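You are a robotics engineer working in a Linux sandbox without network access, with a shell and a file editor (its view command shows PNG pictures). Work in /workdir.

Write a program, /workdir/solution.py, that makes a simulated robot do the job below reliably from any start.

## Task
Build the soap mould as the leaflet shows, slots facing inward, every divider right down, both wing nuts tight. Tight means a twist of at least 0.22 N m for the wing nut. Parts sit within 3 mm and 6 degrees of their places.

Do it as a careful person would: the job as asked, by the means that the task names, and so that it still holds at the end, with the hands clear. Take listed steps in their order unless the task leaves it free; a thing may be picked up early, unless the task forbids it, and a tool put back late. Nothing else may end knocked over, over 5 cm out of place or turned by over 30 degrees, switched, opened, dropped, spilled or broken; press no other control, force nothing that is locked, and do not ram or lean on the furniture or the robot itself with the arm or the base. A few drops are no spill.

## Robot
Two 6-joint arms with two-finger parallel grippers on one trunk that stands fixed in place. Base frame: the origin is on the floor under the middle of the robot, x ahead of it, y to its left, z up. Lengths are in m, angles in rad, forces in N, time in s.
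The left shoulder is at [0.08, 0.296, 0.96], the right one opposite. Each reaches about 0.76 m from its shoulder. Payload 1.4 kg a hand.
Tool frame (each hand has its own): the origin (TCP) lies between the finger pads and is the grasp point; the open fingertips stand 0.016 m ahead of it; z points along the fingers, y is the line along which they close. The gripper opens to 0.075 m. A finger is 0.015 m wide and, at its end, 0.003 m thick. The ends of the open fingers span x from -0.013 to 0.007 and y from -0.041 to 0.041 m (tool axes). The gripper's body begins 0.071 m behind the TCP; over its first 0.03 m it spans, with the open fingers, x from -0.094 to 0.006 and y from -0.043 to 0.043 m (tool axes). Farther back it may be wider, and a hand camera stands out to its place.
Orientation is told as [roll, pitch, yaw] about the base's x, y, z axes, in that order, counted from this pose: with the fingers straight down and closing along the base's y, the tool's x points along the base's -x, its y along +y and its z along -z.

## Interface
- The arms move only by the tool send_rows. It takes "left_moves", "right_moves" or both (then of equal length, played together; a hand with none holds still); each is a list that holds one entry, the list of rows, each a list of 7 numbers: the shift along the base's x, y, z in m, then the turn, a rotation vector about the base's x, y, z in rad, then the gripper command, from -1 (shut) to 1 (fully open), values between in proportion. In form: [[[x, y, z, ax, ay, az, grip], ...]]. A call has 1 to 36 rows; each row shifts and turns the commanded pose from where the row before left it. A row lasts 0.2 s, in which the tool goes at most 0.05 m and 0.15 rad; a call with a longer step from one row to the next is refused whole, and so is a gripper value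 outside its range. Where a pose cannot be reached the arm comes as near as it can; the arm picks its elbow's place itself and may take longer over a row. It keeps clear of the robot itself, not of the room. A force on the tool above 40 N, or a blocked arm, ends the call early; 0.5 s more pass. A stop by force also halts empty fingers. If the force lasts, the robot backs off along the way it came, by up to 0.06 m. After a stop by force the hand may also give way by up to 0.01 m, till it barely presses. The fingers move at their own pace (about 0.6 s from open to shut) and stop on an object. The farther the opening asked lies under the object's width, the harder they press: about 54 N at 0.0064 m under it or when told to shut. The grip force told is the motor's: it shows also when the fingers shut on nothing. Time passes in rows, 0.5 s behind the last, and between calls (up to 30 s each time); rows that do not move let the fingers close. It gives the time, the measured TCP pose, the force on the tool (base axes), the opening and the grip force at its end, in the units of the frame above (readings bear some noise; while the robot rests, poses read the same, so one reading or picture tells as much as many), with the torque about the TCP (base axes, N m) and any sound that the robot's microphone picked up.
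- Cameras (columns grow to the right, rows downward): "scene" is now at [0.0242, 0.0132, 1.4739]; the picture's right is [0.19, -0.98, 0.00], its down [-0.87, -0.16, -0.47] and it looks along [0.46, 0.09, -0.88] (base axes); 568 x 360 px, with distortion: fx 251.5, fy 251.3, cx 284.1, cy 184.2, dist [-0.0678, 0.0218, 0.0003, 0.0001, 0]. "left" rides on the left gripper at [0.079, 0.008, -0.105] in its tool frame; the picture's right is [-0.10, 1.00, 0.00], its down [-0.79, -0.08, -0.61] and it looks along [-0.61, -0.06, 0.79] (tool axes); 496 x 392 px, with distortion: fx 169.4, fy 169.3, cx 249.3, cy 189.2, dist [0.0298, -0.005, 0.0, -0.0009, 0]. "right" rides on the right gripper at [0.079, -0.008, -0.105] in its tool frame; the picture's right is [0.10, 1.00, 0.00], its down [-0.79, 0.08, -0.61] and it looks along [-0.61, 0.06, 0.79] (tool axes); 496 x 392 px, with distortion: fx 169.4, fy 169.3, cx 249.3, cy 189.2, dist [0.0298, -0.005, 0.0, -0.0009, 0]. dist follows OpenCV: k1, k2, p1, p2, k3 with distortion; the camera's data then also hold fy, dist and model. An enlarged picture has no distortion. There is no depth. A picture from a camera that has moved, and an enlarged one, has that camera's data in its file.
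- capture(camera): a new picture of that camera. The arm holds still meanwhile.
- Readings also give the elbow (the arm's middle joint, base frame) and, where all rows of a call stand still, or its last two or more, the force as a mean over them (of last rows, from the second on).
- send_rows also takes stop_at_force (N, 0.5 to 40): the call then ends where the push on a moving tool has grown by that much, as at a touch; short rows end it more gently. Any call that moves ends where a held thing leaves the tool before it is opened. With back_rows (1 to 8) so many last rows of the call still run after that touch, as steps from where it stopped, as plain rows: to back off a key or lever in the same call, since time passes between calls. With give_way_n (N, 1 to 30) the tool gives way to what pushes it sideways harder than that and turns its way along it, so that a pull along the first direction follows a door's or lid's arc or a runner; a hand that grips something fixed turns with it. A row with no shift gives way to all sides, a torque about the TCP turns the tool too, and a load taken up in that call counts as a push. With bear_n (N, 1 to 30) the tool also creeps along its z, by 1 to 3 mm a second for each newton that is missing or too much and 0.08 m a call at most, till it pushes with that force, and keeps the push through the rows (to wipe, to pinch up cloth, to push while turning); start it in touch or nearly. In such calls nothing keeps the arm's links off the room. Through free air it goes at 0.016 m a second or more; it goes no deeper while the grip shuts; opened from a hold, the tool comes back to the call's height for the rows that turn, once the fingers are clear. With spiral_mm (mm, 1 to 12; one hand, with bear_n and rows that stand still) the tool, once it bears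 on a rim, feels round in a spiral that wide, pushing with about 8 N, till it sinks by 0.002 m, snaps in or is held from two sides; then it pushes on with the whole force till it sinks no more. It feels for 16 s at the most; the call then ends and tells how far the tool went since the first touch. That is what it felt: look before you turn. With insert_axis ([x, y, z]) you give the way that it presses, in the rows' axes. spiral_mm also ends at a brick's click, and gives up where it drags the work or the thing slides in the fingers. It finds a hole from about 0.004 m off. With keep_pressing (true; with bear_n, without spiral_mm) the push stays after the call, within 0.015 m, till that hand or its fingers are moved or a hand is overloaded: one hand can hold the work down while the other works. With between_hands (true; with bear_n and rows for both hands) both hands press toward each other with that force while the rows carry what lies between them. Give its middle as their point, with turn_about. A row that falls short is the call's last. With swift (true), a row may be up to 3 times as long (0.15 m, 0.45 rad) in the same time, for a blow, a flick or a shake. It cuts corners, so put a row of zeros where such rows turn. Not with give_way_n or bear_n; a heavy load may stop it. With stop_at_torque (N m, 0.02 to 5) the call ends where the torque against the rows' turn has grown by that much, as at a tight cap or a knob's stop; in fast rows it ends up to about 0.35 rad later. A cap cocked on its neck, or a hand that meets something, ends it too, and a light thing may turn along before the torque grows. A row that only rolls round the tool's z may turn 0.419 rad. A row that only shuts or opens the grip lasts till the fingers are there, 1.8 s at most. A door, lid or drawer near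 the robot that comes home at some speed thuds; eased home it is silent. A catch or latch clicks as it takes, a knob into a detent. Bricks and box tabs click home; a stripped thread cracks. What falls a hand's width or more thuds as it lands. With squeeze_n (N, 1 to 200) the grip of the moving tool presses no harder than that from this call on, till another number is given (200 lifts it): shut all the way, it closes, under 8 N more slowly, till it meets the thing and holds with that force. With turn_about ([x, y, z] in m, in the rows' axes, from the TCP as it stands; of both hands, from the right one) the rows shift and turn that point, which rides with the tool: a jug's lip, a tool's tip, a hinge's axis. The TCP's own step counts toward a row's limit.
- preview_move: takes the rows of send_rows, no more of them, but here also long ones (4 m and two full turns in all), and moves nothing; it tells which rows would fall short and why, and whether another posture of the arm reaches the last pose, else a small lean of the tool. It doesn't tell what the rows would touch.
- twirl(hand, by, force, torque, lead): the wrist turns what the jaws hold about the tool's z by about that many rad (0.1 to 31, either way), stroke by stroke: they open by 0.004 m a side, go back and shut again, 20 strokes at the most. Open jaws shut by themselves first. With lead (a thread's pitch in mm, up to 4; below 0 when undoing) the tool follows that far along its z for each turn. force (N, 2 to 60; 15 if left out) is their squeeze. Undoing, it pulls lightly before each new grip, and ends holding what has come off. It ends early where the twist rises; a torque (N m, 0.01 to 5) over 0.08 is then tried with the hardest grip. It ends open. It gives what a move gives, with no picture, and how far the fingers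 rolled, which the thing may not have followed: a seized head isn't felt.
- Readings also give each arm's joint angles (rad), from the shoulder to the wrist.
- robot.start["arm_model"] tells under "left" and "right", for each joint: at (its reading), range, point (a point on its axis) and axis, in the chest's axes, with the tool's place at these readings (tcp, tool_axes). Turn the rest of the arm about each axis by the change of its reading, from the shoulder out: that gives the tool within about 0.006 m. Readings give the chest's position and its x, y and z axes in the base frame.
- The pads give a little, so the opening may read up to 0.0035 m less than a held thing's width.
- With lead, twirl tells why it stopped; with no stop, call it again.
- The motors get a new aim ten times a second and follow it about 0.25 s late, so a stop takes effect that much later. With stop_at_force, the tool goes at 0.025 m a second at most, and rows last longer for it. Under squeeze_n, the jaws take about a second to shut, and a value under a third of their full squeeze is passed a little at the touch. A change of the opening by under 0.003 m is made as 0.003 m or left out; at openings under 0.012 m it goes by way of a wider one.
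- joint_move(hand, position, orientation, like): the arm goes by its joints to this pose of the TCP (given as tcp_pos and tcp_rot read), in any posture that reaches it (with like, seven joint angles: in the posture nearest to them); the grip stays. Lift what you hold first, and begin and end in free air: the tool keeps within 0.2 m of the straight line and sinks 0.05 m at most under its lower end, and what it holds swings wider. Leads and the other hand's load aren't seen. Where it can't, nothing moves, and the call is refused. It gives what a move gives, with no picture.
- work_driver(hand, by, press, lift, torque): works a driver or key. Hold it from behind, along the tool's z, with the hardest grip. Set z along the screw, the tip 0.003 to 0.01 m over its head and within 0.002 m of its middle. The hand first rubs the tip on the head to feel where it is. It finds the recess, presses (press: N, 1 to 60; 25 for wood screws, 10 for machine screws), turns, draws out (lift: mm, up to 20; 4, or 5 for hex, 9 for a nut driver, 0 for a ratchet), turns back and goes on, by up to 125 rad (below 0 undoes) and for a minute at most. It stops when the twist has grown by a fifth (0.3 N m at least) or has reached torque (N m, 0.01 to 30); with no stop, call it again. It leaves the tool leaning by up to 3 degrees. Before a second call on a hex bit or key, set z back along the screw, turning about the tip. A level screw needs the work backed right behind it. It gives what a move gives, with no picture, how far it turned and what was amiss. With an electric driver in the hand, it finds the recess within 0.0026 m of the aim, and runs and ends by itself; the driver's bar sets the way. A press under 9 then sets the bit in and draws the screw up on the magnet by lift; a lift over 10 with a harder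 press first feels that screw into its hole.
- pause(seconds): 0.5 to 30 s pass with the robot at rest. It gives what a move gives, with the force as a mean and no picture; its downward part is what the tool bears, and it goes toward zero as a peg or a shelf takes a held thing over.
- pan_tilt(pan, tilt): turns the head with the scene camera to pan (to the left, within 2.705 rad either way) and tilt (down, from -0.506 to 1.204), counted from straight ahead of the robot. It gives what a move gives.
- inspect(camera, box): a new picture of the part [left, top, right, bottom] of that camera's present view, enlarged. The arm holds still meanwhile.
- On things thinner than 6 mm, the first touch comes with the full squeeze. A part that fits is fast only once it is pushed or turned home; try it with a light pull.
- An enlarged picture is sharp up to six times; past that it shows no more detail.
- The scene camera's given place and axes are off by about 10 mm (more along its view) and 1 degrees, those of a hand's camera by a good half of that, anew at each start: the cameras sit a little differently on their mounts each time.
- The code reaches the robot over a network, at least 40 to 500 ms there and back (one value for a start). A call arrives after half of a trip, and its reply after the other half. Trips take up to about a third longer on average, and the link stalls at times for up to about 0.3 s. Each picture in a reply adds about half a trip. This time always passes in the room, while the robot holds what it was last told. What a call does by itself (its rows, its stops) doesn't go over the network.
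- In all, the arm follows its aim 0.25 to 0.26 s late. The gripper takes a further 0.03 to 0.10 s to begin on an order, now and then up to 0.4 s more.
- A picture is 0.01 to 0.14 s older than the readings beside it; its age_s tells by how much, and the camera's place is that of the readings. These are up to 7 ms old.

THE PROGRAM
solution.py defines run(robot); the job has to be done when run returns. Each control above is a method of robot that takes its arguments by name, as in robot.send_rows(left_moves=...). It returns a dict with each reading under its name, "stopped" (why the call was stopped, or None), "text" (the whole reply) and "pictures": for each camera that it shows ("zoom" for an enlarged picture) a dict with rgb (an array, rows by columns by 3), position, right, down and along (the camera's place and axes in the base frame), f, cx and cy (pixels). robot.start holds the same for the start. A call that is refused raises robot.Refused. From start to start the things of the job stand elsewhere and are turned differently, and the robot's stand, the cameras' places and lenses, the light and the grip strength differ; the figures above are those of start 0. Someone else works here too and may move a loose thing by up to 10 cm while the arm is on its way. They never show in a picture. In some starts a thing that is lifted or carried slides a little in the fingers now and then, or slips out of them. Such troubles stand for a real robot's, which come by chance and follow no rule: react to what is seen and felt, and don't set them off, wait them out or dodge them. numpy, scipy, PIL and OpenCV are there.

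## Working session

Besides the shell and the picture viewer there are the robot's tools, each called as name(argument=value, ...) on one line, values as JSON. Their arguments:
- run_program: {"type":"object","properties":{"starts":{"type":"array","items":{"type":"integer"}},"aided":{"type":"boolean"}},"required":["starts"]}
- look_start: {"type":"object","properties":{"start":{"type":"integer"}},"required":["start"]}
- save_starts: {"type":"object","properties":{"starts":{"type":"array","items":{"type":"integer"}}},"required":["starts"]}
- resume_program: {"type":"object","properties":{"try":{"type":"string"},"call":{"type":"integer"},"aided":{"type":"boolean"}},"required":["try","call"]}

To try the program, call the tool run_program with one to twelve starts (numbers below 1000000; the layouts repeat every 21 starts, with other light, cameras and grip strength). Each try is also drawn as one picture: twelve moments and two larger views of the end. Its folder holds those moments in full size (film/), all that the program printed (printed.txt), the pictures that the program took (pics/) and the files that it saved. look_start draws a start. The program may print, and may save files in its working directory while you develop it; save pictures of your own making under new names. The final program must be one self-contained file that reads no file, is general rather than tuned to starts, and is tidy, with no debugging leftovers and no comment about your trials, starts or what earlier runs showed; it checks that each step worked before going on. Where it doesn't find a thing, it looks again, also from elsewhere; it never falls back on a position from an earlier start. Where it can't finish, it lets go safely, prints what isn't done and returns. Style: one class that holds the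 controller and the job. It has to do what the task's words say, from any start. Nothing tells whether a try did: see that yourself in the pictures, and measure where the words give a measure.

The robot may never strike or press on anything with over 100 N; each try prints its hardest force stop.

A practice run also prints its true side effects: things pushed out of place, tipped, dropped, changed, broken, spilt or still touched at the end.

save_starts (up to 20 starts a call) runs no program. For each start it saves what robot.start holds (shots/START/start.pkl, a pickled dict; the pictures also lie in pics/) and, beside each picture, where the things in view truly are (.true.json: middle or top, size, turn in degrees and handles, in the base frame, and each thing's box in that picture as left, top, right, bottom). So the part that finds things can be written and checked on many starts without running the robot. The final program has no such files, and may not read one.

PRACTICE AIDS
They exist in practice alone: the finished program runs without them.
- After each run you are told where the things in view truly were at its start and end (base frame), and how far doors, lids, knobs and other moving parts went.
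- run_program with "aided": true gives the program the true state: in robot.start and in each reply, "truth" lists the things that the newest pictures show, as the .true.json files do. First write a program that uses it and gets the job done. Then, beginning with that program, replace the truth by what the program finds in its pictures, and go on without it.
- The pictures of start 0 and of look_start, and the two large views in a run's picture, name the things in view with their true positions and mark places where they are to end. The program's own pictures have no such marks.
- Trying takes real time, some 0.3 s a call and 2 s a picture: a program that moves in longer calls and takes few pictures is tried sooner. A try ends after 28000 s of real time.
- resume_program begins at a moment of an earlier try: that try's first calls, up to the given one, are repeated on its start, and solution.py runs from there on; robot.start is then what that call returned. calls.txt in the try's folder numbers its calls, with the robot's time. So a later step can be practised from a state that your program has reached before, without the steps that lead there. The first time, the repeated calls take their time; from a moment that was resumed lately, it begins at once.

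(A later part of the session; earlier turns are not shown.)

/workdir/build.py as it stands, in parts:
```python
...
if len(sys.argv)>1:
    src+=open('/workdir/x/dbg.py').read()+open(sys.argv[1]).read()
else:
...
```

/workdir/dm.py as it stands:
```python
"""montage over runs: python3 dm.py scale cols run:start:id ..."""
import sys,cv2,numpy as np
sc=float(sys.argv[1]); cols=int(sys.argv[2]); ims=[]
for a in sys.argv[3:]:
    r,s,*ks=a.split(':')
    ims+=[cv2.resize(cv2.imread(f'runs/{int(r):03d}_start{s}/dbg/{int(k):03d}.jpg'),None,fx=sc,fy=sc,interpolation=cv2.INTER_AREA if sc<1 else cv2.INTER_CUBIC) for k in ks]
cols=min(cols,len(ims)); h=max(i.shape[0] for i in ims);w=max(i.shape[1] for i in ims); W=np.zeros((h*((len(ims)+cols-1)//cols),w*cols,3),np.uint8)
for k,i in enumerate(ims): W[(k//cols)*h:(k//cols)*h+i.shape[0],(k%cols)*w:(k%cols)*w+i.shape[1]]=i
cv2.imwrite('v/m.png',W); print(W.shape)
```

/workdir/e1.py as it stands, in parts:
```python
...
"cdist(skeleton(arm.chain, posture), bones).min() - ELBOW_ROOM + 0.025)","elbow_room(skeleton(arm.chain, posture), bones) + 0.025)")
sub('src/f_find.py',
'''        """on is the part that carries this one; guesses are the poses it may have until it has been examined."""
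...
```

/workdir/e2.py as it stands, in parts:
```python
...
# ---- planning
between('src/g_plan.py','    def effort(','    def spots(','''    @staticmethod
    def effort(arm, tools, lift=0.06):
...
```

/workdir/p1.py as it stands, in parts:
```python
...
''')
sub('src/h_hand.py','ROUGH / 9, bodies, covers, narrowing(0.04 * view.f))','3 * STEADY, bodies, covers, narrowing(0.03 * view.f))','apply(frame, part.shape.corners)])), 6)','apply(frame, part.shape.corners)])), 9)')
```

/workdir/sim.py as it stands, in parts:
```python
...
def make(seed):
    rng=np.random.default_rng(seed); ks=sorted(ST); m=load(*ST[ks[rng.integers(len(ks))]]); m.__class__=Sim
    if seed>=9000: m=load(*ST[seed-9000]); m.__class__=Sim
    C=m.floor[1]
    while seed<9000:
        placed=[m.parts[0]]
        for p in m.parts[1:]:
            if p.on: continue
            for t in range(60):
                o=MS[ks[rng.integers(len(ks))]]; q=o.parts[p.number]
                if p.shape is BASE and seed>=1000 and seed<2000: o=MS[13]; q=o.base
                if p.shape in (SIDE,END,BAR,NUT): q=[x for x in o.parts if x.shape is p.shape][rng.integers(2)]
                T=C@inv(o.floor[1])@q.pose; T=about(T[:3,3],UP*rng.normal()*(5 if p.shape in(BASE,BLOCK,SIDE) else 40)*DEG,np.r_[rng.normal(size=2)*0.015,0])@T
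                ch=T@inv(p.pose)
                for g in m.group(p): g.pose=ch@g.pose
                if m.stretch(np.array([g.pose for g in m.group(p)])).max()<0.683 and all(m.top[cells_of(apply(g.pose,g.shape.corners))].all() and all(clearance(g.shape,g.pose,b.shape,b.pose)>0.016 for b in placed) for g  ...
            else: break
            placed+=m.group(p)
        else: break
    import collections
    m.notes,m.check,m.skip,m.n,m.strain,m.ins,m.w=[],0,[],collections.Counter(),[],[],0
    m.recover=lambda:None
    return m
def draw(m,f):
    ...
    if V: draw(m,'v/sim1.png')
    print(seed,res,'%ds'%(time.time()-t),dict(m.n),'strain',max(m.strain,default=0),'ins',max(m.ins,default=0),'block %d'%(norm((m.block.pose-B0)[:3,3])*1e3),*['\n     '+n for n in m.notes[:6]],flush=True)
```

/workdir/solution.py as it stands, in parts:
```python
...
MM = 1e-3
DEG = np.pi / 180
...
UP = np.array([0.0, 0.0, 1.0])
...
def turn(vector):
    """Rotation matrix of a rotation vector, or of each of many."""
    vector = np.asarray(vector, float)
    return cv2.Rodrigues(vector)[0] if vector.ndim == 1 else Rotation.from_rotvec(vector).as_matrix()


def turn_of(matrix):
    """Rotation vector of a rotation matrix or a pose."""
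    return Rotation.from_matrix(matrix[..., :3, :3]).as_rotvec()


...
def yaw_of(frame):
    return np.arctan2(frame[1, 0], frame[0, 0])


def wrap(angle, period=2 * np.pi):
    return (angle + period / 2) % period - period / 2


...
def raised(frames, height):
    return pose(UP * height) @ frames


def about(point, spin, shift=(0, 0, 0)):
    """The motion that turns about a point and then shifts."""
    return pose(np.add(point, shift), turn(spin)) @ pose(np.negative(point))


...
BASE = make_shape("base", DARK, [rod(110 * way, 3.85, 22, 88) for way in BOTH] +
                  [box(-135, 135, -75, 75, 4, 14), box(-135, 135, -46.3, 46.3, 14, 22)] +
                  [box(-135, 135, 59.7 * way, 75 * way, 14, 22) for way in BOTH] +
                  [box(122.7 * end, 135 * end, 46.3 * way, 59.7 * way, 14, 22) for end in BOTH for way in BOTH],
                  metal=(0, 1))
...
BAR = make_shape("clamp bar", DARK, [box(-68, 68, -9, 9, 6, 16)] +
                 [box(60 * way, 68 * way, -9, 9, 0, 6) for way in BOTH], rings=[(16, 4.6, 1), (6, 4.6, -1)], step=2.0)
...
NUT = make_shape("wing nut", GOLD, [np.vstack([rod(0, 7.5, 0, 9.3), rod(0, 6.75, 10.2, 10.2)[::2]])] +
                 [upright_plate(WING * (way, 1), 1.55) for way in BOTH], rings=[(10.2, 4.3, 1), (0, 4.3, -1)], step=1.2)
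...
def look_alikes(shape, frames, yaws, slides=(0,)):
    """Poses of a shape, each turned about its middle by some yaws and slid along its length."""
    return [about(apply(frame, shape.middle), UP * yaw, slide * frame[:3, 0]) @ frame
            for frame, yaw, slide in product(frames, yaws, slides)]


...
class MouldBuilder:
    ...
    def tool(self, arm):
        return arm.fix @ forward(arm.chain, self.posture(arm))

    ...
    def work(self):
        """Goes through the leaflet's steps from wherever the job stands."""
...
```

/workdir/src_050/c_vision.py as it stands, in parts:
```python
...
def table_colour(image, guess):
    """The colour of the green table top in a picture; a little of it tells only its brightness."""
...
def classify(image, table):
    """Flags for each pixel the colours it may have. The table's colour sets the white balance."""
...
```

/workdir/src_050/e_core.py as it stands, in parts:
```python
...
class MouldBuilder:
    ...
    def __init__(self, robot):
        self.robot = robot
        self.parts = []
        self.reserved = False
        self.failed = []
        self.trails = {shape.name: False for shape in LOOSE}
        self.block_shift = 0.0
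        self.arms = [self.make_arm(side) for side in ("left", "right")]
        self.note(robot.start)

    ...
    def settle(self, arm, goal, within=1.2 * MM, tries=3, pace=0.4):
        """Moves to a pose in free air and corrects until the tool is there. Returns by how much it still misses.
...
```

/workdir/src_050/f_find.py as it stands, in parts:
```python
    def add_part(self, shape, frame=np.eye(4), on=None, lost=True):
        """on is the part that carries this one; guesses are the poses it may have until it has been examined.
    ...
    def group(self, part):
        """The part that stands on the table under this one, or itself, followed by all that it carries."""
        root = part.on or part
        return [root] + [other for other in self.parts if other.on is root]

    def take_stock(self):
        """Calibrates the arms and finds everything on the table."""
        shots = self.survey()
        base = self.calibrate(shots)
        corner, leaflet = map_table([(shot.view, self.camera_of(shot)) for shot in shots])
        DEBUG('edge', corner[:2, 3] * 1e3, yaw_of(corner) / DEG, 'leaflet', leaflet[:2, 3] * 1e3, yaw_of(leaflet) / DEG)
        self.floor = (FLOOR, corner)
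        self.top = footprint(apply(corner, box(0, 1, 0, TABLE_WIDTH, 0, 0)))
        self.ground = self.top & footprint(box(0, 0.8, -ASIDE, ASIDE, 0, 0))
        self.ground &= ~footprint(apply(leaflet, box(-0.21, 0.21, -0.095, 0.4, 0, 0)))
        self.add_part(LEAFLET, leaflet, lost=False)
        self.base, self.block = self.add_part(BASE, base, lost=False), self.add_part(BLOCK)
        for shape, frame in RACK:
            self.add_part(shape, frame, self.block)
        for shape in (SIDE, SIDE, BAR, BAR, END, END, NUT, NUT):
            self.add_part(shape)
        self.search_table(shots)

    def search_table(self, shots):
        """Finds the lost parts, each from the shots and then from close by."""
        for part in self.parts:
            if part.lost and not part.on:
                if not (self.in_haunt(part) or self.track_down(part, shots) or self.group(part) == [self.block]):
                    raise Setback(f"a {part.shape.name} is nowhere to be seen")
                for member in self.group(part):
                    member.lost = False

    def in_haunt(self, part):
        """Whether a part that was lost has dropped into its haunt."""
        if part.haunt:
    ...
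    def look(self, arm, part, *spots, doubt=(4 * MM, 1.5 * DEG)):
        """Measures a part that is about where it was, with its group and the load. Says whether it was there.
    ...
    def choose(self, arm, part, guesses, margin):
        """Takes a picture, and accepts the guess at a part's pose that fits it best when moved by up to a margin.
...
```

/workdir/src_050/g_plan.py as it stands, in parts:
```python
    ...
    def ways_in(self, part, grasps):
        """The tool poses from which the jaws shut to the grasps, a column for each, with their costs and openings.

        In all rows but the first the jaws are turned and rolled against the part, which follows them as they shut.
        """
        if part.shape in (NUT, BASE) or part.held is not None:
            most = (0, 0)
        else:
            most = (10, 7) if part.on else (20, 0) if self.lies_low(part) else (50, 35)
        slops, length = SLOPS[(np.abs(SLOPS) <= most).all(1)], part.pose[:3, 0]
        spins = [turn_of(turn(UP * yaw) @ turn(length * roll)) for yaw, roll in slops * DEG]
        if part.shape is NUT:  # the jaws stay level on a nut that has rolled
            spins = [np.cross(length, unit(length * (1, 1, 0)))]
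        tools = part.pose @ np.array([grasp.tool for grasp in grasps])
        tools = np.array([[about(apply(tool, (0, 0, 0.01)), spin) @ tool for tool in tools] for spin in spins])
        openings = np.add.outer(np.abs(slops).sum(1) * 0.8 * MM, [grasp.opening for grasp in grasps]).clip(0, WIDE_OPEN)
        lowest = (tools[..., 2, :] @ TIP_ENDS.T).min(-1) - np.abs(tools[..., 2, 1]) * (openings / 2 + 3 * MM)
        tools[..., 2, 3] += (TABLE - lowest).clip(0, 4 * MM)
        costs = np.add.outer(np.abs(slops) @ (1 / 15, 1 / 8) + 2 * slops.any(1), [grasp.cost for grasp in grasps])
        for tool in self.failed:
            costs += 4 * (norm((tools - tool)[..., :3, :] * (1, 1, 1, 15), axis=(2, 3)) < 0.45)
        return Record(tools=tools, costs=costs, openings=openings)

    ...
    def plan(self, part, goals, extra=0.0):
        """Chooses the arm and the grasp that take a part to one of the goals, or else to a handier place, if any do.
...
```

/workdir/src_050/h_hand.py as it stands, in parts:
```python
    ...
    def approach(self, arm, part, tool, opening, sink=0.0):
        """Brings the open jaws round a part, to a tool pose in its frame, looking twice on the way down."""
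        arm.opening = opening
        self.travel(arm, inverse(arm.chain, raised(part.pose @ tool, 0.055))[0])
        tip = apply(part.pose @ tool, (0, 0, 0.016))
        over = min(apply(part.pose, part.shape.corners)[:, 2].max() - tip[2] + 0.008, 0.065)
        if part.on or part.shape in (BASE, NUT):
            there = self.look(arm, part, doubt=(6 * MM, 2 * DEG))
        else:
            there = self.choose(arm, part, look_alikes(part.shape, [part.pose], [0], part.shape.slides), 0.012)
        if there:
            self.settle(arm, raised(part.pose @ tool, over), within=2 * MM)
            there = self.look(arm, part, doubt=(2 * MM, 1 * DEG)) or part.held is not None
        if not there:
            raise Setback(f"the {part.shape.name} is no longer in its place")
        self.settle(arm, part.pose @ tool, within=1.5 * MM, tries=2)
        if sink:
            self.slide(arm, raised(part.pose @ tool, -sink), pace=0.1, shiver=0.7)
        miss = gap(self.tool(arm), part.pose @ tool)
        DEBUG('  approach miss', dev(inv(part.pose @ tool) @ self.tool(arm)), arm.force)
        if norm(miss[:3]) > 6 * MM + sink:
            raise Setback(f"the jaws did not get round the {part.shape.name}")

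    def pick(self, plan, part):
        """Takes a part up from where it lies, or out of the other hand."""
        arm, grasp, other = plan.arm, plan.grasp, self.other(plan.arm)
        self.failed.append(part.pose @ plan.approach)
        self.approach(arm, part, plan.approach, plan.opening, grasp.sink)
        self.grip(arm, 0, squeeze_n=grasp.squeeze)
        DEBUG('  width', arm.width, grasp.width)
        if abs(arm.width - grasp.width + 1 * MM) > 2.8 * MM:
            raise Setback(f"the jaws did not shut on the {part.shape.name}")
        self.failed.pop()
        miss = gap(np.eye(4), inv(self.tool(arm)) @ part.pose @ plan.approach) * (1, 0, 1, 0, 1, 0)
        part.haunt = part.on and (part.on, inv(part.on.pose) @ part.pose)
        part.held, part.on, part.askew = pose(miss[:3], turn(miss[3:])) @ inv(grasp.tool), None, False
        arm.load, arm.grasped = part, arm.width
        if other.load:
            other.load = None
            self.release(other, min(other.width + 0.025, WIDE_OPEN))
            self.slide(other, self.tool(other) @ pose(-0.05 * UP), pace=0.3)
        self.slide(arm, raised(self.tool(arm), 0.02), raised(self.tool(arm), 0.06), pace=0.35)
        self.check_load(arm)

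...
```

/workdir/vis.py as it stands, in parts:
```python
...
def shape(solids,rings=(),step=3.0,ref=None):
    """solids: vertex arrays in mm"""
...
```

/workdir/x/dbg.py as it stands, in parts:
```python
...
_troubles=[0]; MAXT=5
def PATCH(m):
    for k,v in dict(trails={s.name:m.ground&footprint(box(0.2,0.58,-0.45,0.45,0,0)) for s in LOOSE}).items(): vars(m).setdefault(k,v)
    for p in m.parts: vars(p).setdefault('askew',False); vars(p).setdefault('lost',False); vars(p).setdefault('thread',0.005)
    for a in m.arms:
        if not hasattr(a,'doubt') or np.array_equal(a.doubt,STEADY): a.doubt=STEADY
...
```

```bash
cd /workdir && export OMP_NUM_THREADS=1 && sed -n 1,75p src/c_vision.py && sed -n 200,216p src/e_core.py && python3 - <<'E'
import glob,os,json,numpy as np,cv2
import final_051 as S
d='runs/052_start76'
fs=sorted((f for f in glob.glob(d+'/pics/*.png') if not os.path.basename(f).startswith('000')),key=lambda f:int(os.path.basename(f).split('_')[0]))
cs=[l.split()[0] for l in open(d+'/calls.txt') if 'inspect' in l or 'capture' in l]
M=dict(zip(cs,fs))
t=S.table_colour(cv2.imread(d+'/pics/000_right.png')[...,::-1].astype(np.float32),S.TABLE_GREEN); print(t)
out=[]
for k in '400 404 464'.split():
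    im=cv2.imread(M[k])[...,::-1].astype(np.float32); t=S.table_colour(im,t); L=S.classify(im,t)
    r,g,b=np.moveaxis((im+2)/(t+2)*(0.78,1,0.795),2,0); hue=np.degrees(np.arctan2(g-b,r-g)); p=(im[...,2]>im[...,1]*1.15)
    print(k,im.shape,t,np.percentile(hue[p],[2,10,50,90,98]).round(),(L[p]&S.PURPLE>0).mean())
    o=im.copy(); o[L&S.PURPLE>0]=(255,0,255); o[L&S.LIGHT>0]=(255,255,0); out.append(np.vstack([im,o]))
cv2.imwrite('v/m.png',np.hstack([cv2.resize(o,(496,784)) for o in out])[...,::-1])
E
```

```text
# ------------------------------------------------------------------ pictures

def table_colour(image, guess):
    """The colour of the green table top in a picture; a little of it tells only its brightness."""
    r, g, b = np.moveaxis(image / guess, 2, 0)
    table = (r < 1.11 * g) & (b < 1.13 * g) & (g > 0.35)
    if table.mean() > 0.25:
        return np.median(image[table], 0)
    return guess * np.median(g[table]) if table.mean() > 0.05 else guess


def classify(image, table):
    """Flags for each pixel the colours it may have. The table's colour sets the white balance."""
    r, g, b = np.moveaxis((cv2.GaussianBlur(image, (0, 0), 0.6) + 2) / (table + 2) * (0.78, 1, 0.795), 2, 0)
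    bright = np.maximum(np.maximum(r, g), b)
    rich = 1 - np.minimum(np.minimum(r, g), b) / bright
    hue = np.arctan2(g - b, r - g) / DEG
    glaring = (image[..., :2].min(2) > 228) & (image[..., 2] < 232)
    green = (hue > 112) & (rich > 0.14) & ~glaring
    grey = (rich < 0.27) & (bright < 0.7) & ~(green & (hue > 122))
    flags = {GREEN: green,
             GREY: cv2.morphologyEx(grey.astype(np.uint8), cv2.MORPH_OPEN, np.ones((5, 5))),
             WHITE: (rich < 0.17) & (bright > 0.7) & ~green | (image.min(2) > 213),
             PALE: (rich < 0.33) & (bright > 0.7) & ~green,
             LIGHT: (hue > 47) & (hue < 90) & (rich > 0.2) & (rich < 0.64) & (bright > 0.5) | glaring & (rich > 0.15),
             DARK: (hue > 10) & (hue < 49) & (rich > 0.17),
             GOLD: (hue > 47) & (hue < 105) & (rich > 0.57),
             PURPLE: (hue > -100) & (hue < -5) & (rich > 0.12)}
    return sum(mask.astype(np.uint8) * np.uint8(colour) for colour, mask in flags.items())


def make_view(picture, table):
    """An undistorted and labelled picture with its pinhole data; table is a guess at the table's colour."""
    rgb, f, centre = picture["rgb"], picture["f"], np.array([picture["cx"], picture["cy"]], float)
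    if "dist" in picture:
        lens = np.array([[f, 0, centre[0]], [0, picture["fy"], centre[1]], [0, 0, 1]])
        ideal = np.array([[f, 0, centre[0]], [0, f, centre[1]], [0, 0, 1]])
        maps = cv2.initUndistortRectifyMap(lens, np.array(picture["dist"], float), None, ideal,
                                           rgb.shape[1::-1], cv2.CV_32FC1)
        rgb = cv2.remap(rgb, *maps, cv2.INTER_LINEAR, borderMode=cv2.BORDER_REPLICATE)
    image = cv2.GaussianBlur(rgb.astype(np.float32), (0, 0), 0.7)
    axes = Rotation.from_matrix(np.array([picture[k] for k in ("right", "down", "along")]).T).as_matrix()
    table = table_colour(image, table)
    return Record(image=image, table=table, labels=classify(image, table), f=f, centre=centre,
                  size=np.array(rgb.shape[1::-1]), stated=pose(picture["position"], axes))


def project(view, points):
    return view.f * points[..., :2] / points[..., 2:].clip(1e-4) + view.centre


def read_pixels(image, pixels):
    """Interpolated values of a picture at any array of pixel places."""
    flat = pixels.astype(np.float32).reshape(len(pixels), -1, 2)
    mode = cv2.INTER_NEAREST if image.dtype == np.uint8 else cv2.INTER_LINEAR
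    values = cv2.remap(image, flat[..., 0], flat[..., 1], mode, borderMode=cv2.BORDER_REPLICATE)
    return values.reshape(pixels.shape[:-1] + image.shape[2:])


def edges_in_sight(shape, frame, scene):
    """The edge points of a shape that the camera sees, and which of them border on another colour.

    frame is the shape's pose and scene a list of (shape, pose), all in the camera's frame.
    """
    eye = inv(frame)[:3, 3]
    sight = unit(eye - shape.at)
    one, two = (shape.one * sight).sum(1), (shape.two * sight).sum(1)
    rim = (one * two < 0) & shape.convex
    seen = np.where(shape.round, rim, (np.maximum(one, two) > 0.02) | ~shape.convex)
    index = np.flatnonzero(seen & (np.abs((shape.along * sight).sum(1)) < 0.97))
    points = apply(frame, shape.at[index] + 0.15 * MM * shape.out[index])
    across = unit(np.cross(shape.along[index], sight[index]))
    across *= np.where((across * shape.out[index]).sum(1) < 0, -1, 1)[:, None]

    def picture(self, arm, points=None, rim=12):
        """A view through the hand's camera, enlarged to the given points (camera's frame) if there are any."""
        if points is None:
            picture = self.robot.capture(camera=arm.side)["pictures"][arm.side]
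        else:
            size = arm.lens.size
            pixels = project(arm.lens, points).clip(0, size)
            half = size / 2 * ((np.ptp(pixels, axis=0) + 2 * rim) / size).max().clip(1 / 6, 1)
            middle = ((pixels.min(0) + pixels.max(0)) / 2).clip(half, size - half)
            corners = np.r_[middle - half, middle + half].round().astype(int).tolist()
            picture = self.robot.inspect(camera=arm.side, box=corners)["pictures"]["zoom"]
        view = make_view(picture, arm.table)
        arm.table = 0.85 * arm.table + 0.15 * view.table
        return view

    def vantages(self, arm, point, away, heading=0.0, slant=0.0):
[113.33913043 133.         104.08695652]
400 (388, 496, 3) [ 88. 108.  84.] [-74. -69. -65. -50. -37.] 0.9998958496068323
404 (388, 496, 3) [ 87. 108.  83.] [-71. -68. -64. -37. -30.] 1.0
464 (388, 496, 3) [ 88. 108.  83.] [-83. -71. -66. -49. -38.] 0.9999574486192077[ WARN:0@0.821] global loadsave.cpp:1063 imwrite_ Unsupported depth image for selected encoder is fallbacked to CV_8U.
```

View /workdir/v/m.png

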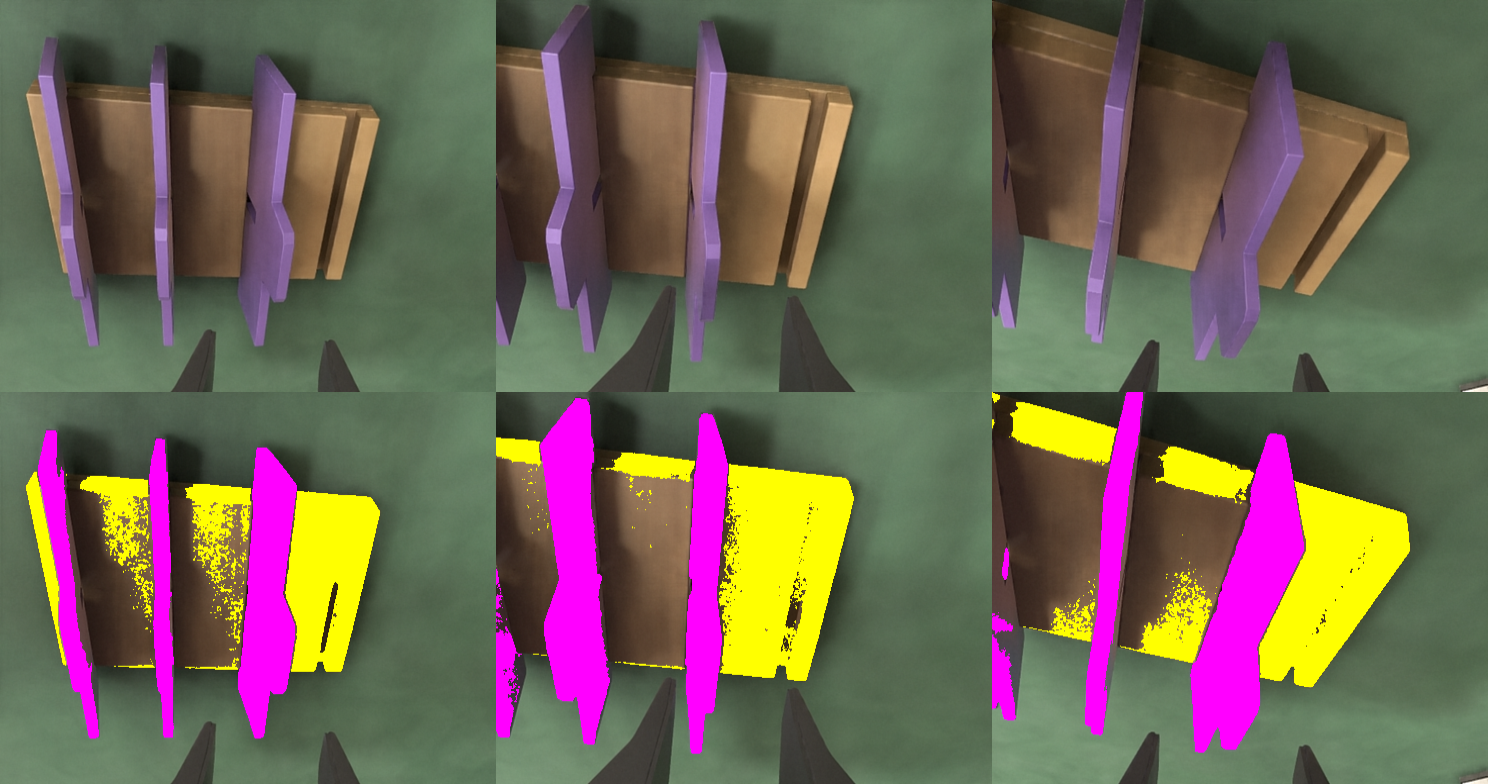

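```bash
cd /workdir && python3 dm.py 1.5 2 48:30:132:133; grep -A14 "^#131" runs/048_start30/printed.txt | cut -c1-170; grep -h "Setback" runs/04[78]_*/printed.txt | sort | uniq -c | sort -rn
```

```text
(582, 1488, 3)
#131 side l SPINE z2.2 0.67/414 0.91/247 0.90/215 0.73/117 0.92/97 0.77/146 shift [0. 0. 0.] fix [0. 0. 0.]
   change [ 0.3 -0.1  0.3 -0.1 -0.   0.1]
  at [ 0.3 -0.1  0.3 -0.1 -0.   0.1] [-4.9 -3.5 -0.7]
== saved long divider call 501 t 896.8
plan cross divider [8.83 8.83 4.76] right slop [ 7.  0. -0.] tip [-1.  0. 56.] tilt [0, 0] to [390.15 -23.02 762.  ] 179
#132 look r CROSS z3.2 0.91/212 0.70/148 0.89/138 0.94/140 shift [-8.6 -1.9 -0.3] fix [0.8 0.2 0. ]
#133 look r CROSS z3.2 0.53/117 0.00/5 0.00/0 0.05/14 shift [-0.9  1.8 -0.2] fix [0.4 0.1 0. ]
Setback: the cross divider is no longer in its place.
  in Runti build > work > fit_in > fetch > pick > approach call 507 t 908.3
== saved trouble call 507 t 908.3
located base [0.41] [393.13  24.12 740.  ] 89
  scores [668.]
#134 choose l BASE z1.7 0.81/322 0.88/153 1.00/321 0.92/175 0.49/116 0.92/147 shift [-1.8 -1.3  0. ] fix [-1.2  0.2 -0.2]
  scores [690.]
#135 choose l BASE z1.8 0.83/325 0.89/156 1.00/323 0.93/177 0.44/116 1.00/153 shift [ 0.1  0.  -0. ] fix [-0.  0. -0.]
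      6 Setback: the jaws did not shut on the wing nut.
      4 Setback: the wing nut is no longer in its place.
      3 Setback: the wing nut did not stay as it was set down.
      2 Setback: the wing nut slipped out of the jaws.
      2 Setback: the clamp bar is no longer in its place.
      2 Setback: the base is not where it was pulled to.
      1 Setback: the wing nut would not go in.
      1 Setback: the jaws did not get round the wing nut.
      1 Setback: the jaws did not get round the base.
      1 Setback: the cross divider is no longer in its place.
      1 Setback: the clamp bar slipped out of the jaws.
```

View /workdir/v/m.png

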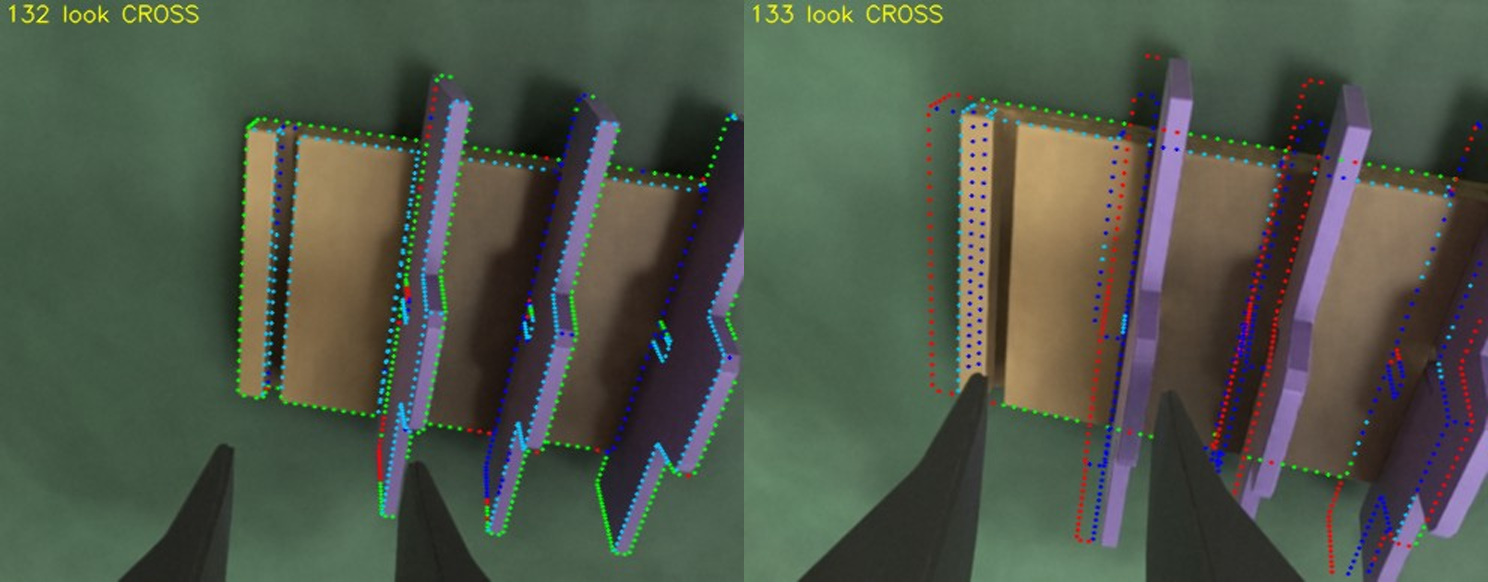

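```bash
cd /workdir && export OMP_NUM_THREADS=1 && python3 - <<'E'
def sub(f,a,b):
    s=open(f).read(); assert s.count(a)==1,(f,a,s.count(a)); open(f,'w').write(s.replace(a,b))
sub('src/h_hand.py','''        if part.on or part.shape in (BASE, NUT):
            there = self.look(arm, part, doubt=(6 * MM, 2 * DEG))
        else:
            there = self.choose(arm, part, look_alikes(part.shape, [part.pose], [0], part.shape.slides), 0.012)
        if there:
            self.settle(arm, raised(part.pose @ tool, over), within=2 * MM)
            there = self.look(arm, part, doubt=(2 * MM, 1 * DEG)) or part.held is not None
        if not there:
            raise Setback''','''        for _ in range(2):
            if part.on or part.shape in (BASE, NUT):
                there = self.look(arm, part, doubt=(6 * MM, 2 * DEG))
            else:
                there = self.choose(arm, part, look_alikes(part.shape, [part.pose], [0], part.shape.slides), 0.012)
            if there:
                self.settle(arm, raised(part.pose @ tool, over), within=2 * MM)
                if self.look(arm, part, doubt=(2 * MM, 1 * DEG)) or part.held is not None:
                    break
        else:
            raise Setback''')
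sub('src/g_plan.py','''        spins = [turn_of(turn(UP * yaw) @''','''        if part.on is self.block:  # the block turns along, so these turns must not add up
            slops = slops[np.sign(slops[:, 0]) * wrap(yaw_of(self.block.pose) - self.block_yaw, np.pi) < 4 * DEG]
        spins = [turn_of(turn(UP * yaw) @''')
sub('src/f_find.py','''            self.add_part(shape)
        self.search_table(shots)
''','''            self.add_part(shape)
        self.search_table(shots)
''')
sub('src/f_find.py','''                for member in self.group(part):
                    member.lost = False
''','''                for member in self.group(part):
                    member.lost = False
        if self.block_yaw is None:
            self.block_yaw = yaw_of(self.block.pose)
''')
sub('src/e_core.py','''        self.block_shift = 0.0
''','''        self.block_shift, self.block_yaw = 0.0, None
''')
sub('sim.py','''    m.recover=lambda:None
''','''    m.recover=lambda:None; m.block_yaw=yaw_of(m.block.pose)
''')
sub('x/dbg.py','''def PATCH(m):
''','''def PATCH(m):
    vars(m).setdefault('block_yaw',yaw_of(m.block.pose))
''')
E
cat > sim3.py <<'E'
"""dry run with the block already turned by +-10 degrees from where it was found"""
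from sim import *
for seed in range(int(sys.argv[1]),int(sys.argv[2])+1):
  for d in (10,-10):
    m=make(seed); m.block_yaw-=d*DEG
    for p in m.parts:
        if p.shape in (BAR,NUT): p.done=True
    seen=[]; pick=m.pick
    def spy(plan,part):
        if part.on is m.block: seen.append(round(turn_of(plan.approach@inv(plan.grasp.tool))[2]/DEG))
        pick(plan,part)
    m.pick=spy
    try: m.work(); res='ok'
    except Exception as e: res='FAIL %s'%e
    print(seed,d,res,seen,dict(m.n),flush=True)
E
python3 build.py x/e9.py && (python3 sim3.py 9004 9009 > x/simA.txt & python3 sim3.py 9010 9014 > x/simB.txt; wait); cp final_051.py solution.py; cat x/simA.txt x/simB.txt
```

```text
9004 10 ok [0, 0, 0, 0] {'pick': 13, 'drag base': 6}
9004 -10 ok [0, 0, 0, 0] {'pick': 13, 'drag base': 6}
9005 10 ok [0, 0, 0, 0] {'pick': 13, 'drag base': 4}
9005 -10 ok [0, 0, 0, 0] {'pick': 13, 'drag base': 4}
9006 10 ok [0, 0, 0, 0] {'pick': 13, 'drag base': 5}
9006 -10 ok [0, 0, 0, 0] {'pick': 13, 'drag base': 5}
9007 10 ok [0, 0, 0, 0] {'pick': 10, 'drag base': 5}
9007 -10 ok [0, 0, 0, 0] {'pick': 10, 'drag base': 5}
9008 10 ok [0, 0, 0, 0] {'pick': 14, 'drag base': 4}
9008 -10 ok [0, 0, 0, 0] {'pick': 14, 'drag base': 4}
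9009 10 ok [-10, 0, 0, 0] {'pick': 11, 'drag base': 4}
9009 -10 ok [10, 10, 0, 0] {'pick': 11, 'drag base': 4}
9010 10 ok [0, 0, 0, 0] {'pick': 10, 'drag base': 2, 'drag cross ': 4}
9010 -10 ok [0, 0, 0, 0] {'pick': 10, 'drag base': 2, 'drag cross ': 4}
9011 10 ok [0, 0, 0, 0] {'pick': 10, 'drag base': 5}
9011 -10 ok [0, 0, 0, 0] {'pick': 10, 'drag base': 5}
9012 10 ok [0, 0, 0, 0] {'pick': 10, 'drag base': 3}
9012 -10 ok [0, 0, 0, 0] {'pick': 10, 'drag base': 3}
9013 10 ok [0, 0, 0, 0] {'pick': 10, 'drag base': 6}
9013 -10 ok [0, 0, 0, 0] {'pick': 10, 'drag base': 6}
9014 10 ok [0, 0, 0, 0] {'pick': 11, 'drag base': 5}
9014 -10 ok [0, 0, 0, 0] {'pick': 11, 'drag base': 5}
```

```bash
cd /workdir && export OMP_NUM_THREADS=1 && python3 - <<'E'
def sub(f,a,b):
    s=open(f).read(); assert s.count(a)==1,(f,a,s.count(a)); open(f,'w').write(s.replace(a,b))
sub('src/h_hand.py','''        part.haunt = part.on and (part.on, inv(part.on.pose) @ part.pose)
''','''        if part.on is self.block:
            twist = about(self.tool(arm)[:3, 3], UP * turn_of(plan.approach @ inv(grasp.tool)))
            for member in self.group(part):
                member.pose = twist @ member.pose
        part.haunt = part.on and (part.on, inv(part.on.pose) @ part.pose)
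''')
sub('sim.py',"'block %d'%(norm((m.block.pose-B0)[:3,3])*1e3)","'block %d mm %d deg'%(norm((m.block.pose-B0)[:3,3])*1e3,wrap(yaw_of(m.block.pose)-yaw_of(B0))/DEG)")
E
python3 build.py x/e9.py && ( (python3 sim.py 9009 9009; python3 sim.py 300 313) > x/simA.txt & python3 sim.py 314 328 > x/simB.txt; wait); python3 build.py; awk 'length>120' solution.py; grep -hE "^[0-9]" x/simA.txt x/simB.txt | sed -E 's/strain.*block/block/'; diff final_051.py solution.py
```

```text
9009 ok 24s {'pick': 16, 'drag base': 4} block 14 mm -9 deg
300 ok 29s {'pick': 16, 'drag base': 7} block 0 mm 0 deg
301 ok 25s {'pick': 15, 'drag base': 3, 'drag clamp ': 1} block 0 mm 0 deg
302 ok 24s {'pick': 17, 'drag base': 4, 'drag cross ': 2, 'drag clamp ': 1} block 0 mm 0 deg 
303 ok 26s {'pick': 18, 'drag base': 7} block 0 mm 0 deg
304 ok 32s {'pick': 18, 'drag base': 5} block 0 mm 0 deg
305 ok 26s {'pick': 20, 'drag base': 4, 'drag clamp ': 1} block 0 mm 0 deg
306 ok 27s {'pick': 19, 'drag base': 4, 'drag clamp ': 2} block 0 mm 0 deg
307 ok 28s {'pick': 16, 'drag base': 4, 'drag clamp ': 2} block 0 mm 0 deg
308 ok 35s {'pick': 18, 'drag base': 6, 'drag clamp ': 1} block 0 mm 0 deg
309 ok 27s {'pick': 19, 'drag base': 7, 'drag cross ': 2, 'drag clamp ': 2} block 0 mm 0 deg
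310 ok 28s {'pick': 16, 'drag base': 2} block 0 mm 0 deg
311 ok 23s {'pick': 17, 'drag base': 6, 'drag cross ': 2} block 0 mm 0 deg
312 ok 24s {'pick': 15, 'drag base': 1} block 0 mm 0 deg
313 ok 26s {'pick': 19, 'drag base': 4} block 0 mm 0 deg
314 ok 24s {'pick': 17, 'drag base': 5} block 0 mm 0 deg
315 ok 32s {'drag base': 3, 'pick': 16} block 0 mm 0 deg
316 ok 30s {'pick': 17, 'drag base': 4, 'drag clamp ': 1} block 0 mm 0 deg
317 ok 28s {'pick': 19, 'drag base': 6} block 0 mm 0 deg
318 ok 36s {'pick': 19, 'drag base': 3, 'drag clamp ': 1} block 0 mm 0 deg
319 ok 36s {'pick': 19, 'drag base': 4} block 0 mm 0 deg
320 ok 39s {'pick': 18, 'drag base': 4} block 0 mm 0 deg
321 ok 31s {'pick': 17, 'drag base': 6} block 0 mm 0 deg
322 ok 33s {'pick': 17, 'drag base': 4} block 0 mm 0 deg
323 ok 31s {'pick': 18, 'drag base': 4, 'drag cross ': 4, 'drag clamp ': 2} block 0 mm 0 deg
324 ok 25s {'pick': 17, 'drag base': 5, 'drag clamp ': 1} block 0 mm 0 deg
325 ok 30s {'drag base': 4, 'pick': 17} block 0 mm 0 deg 
326 ok 24s {'pick': 17, 'drag base': 4} block 0 mm 0 deg
327 ok 30s {'pick': 17, 'drag base': 4, 'drag clamp ': 1} block 0 mm 0 deg 
328 ok 37s {'pick': 19, 'drag base': 4} block 0 mm 0 deg
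861c861
<         self.block_shift = 0.0
---
>         self.block_shift, self.block_yaw = 0.0, None
1165a1166,1167
>         if self.block_yaw is None:
>             self.block_yaw = yaw_of(self.block.pose)
1360a1363,1364
>         if part.on is self.block:  # the block turns along, so these turns must not add up
>             slops = slops[np.sign(slops[:, 0]) * wrap(yaw_of(self.block.pose) - self.block_yaw, np.pi) < 4 * DEG]
1454,1455c1458,1466
<         if part.on or part.shape in (BASE, NUT):
<             there = self.look(arm, part, doubt=(6 * MM, 2 * DEG))
---
>         for _ in range(2):
>             if part.on or part.shape in (BASE, NUT):
>                 there = self.look(arm, part, doubt=(6 * MM, 2 * DEG))
>             else:
>                 there = self.choose(arm, part, look_alikes(part.shape, [part.pose], [0], part.shape.slides), 0.012)
>             if there:
>                 self.settle(arm, raised(part.pose @ tool, over), within=2 * MM)
>                 if self.look(arm, part, doubt=(2 * MM, 1 * DEG)) or part.held is not None:
>                     break
1457,1461d1467
<             there = self.choose(arm, part, look_alikes(part.shape, [part.pose], [0], part.shape.slides), 0.012)
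<         if there:
<             self.settle(arm, raised(part.pose @ tool, over), within=2 * MM)
<             there = self.look(arm, part, doubt=(2 * MM, 1 * DEG)) or part.held is not None
<         if not there:
1479a1486,1489
>         if part.on is self.block:
>             twist = about(self.tool(arm)[:3, 3], UP * turn_of(plan.approach @ inv(grasp.tool)))
>             for member in self.group(part):
>                 member.pose = twist @ member.pose
```

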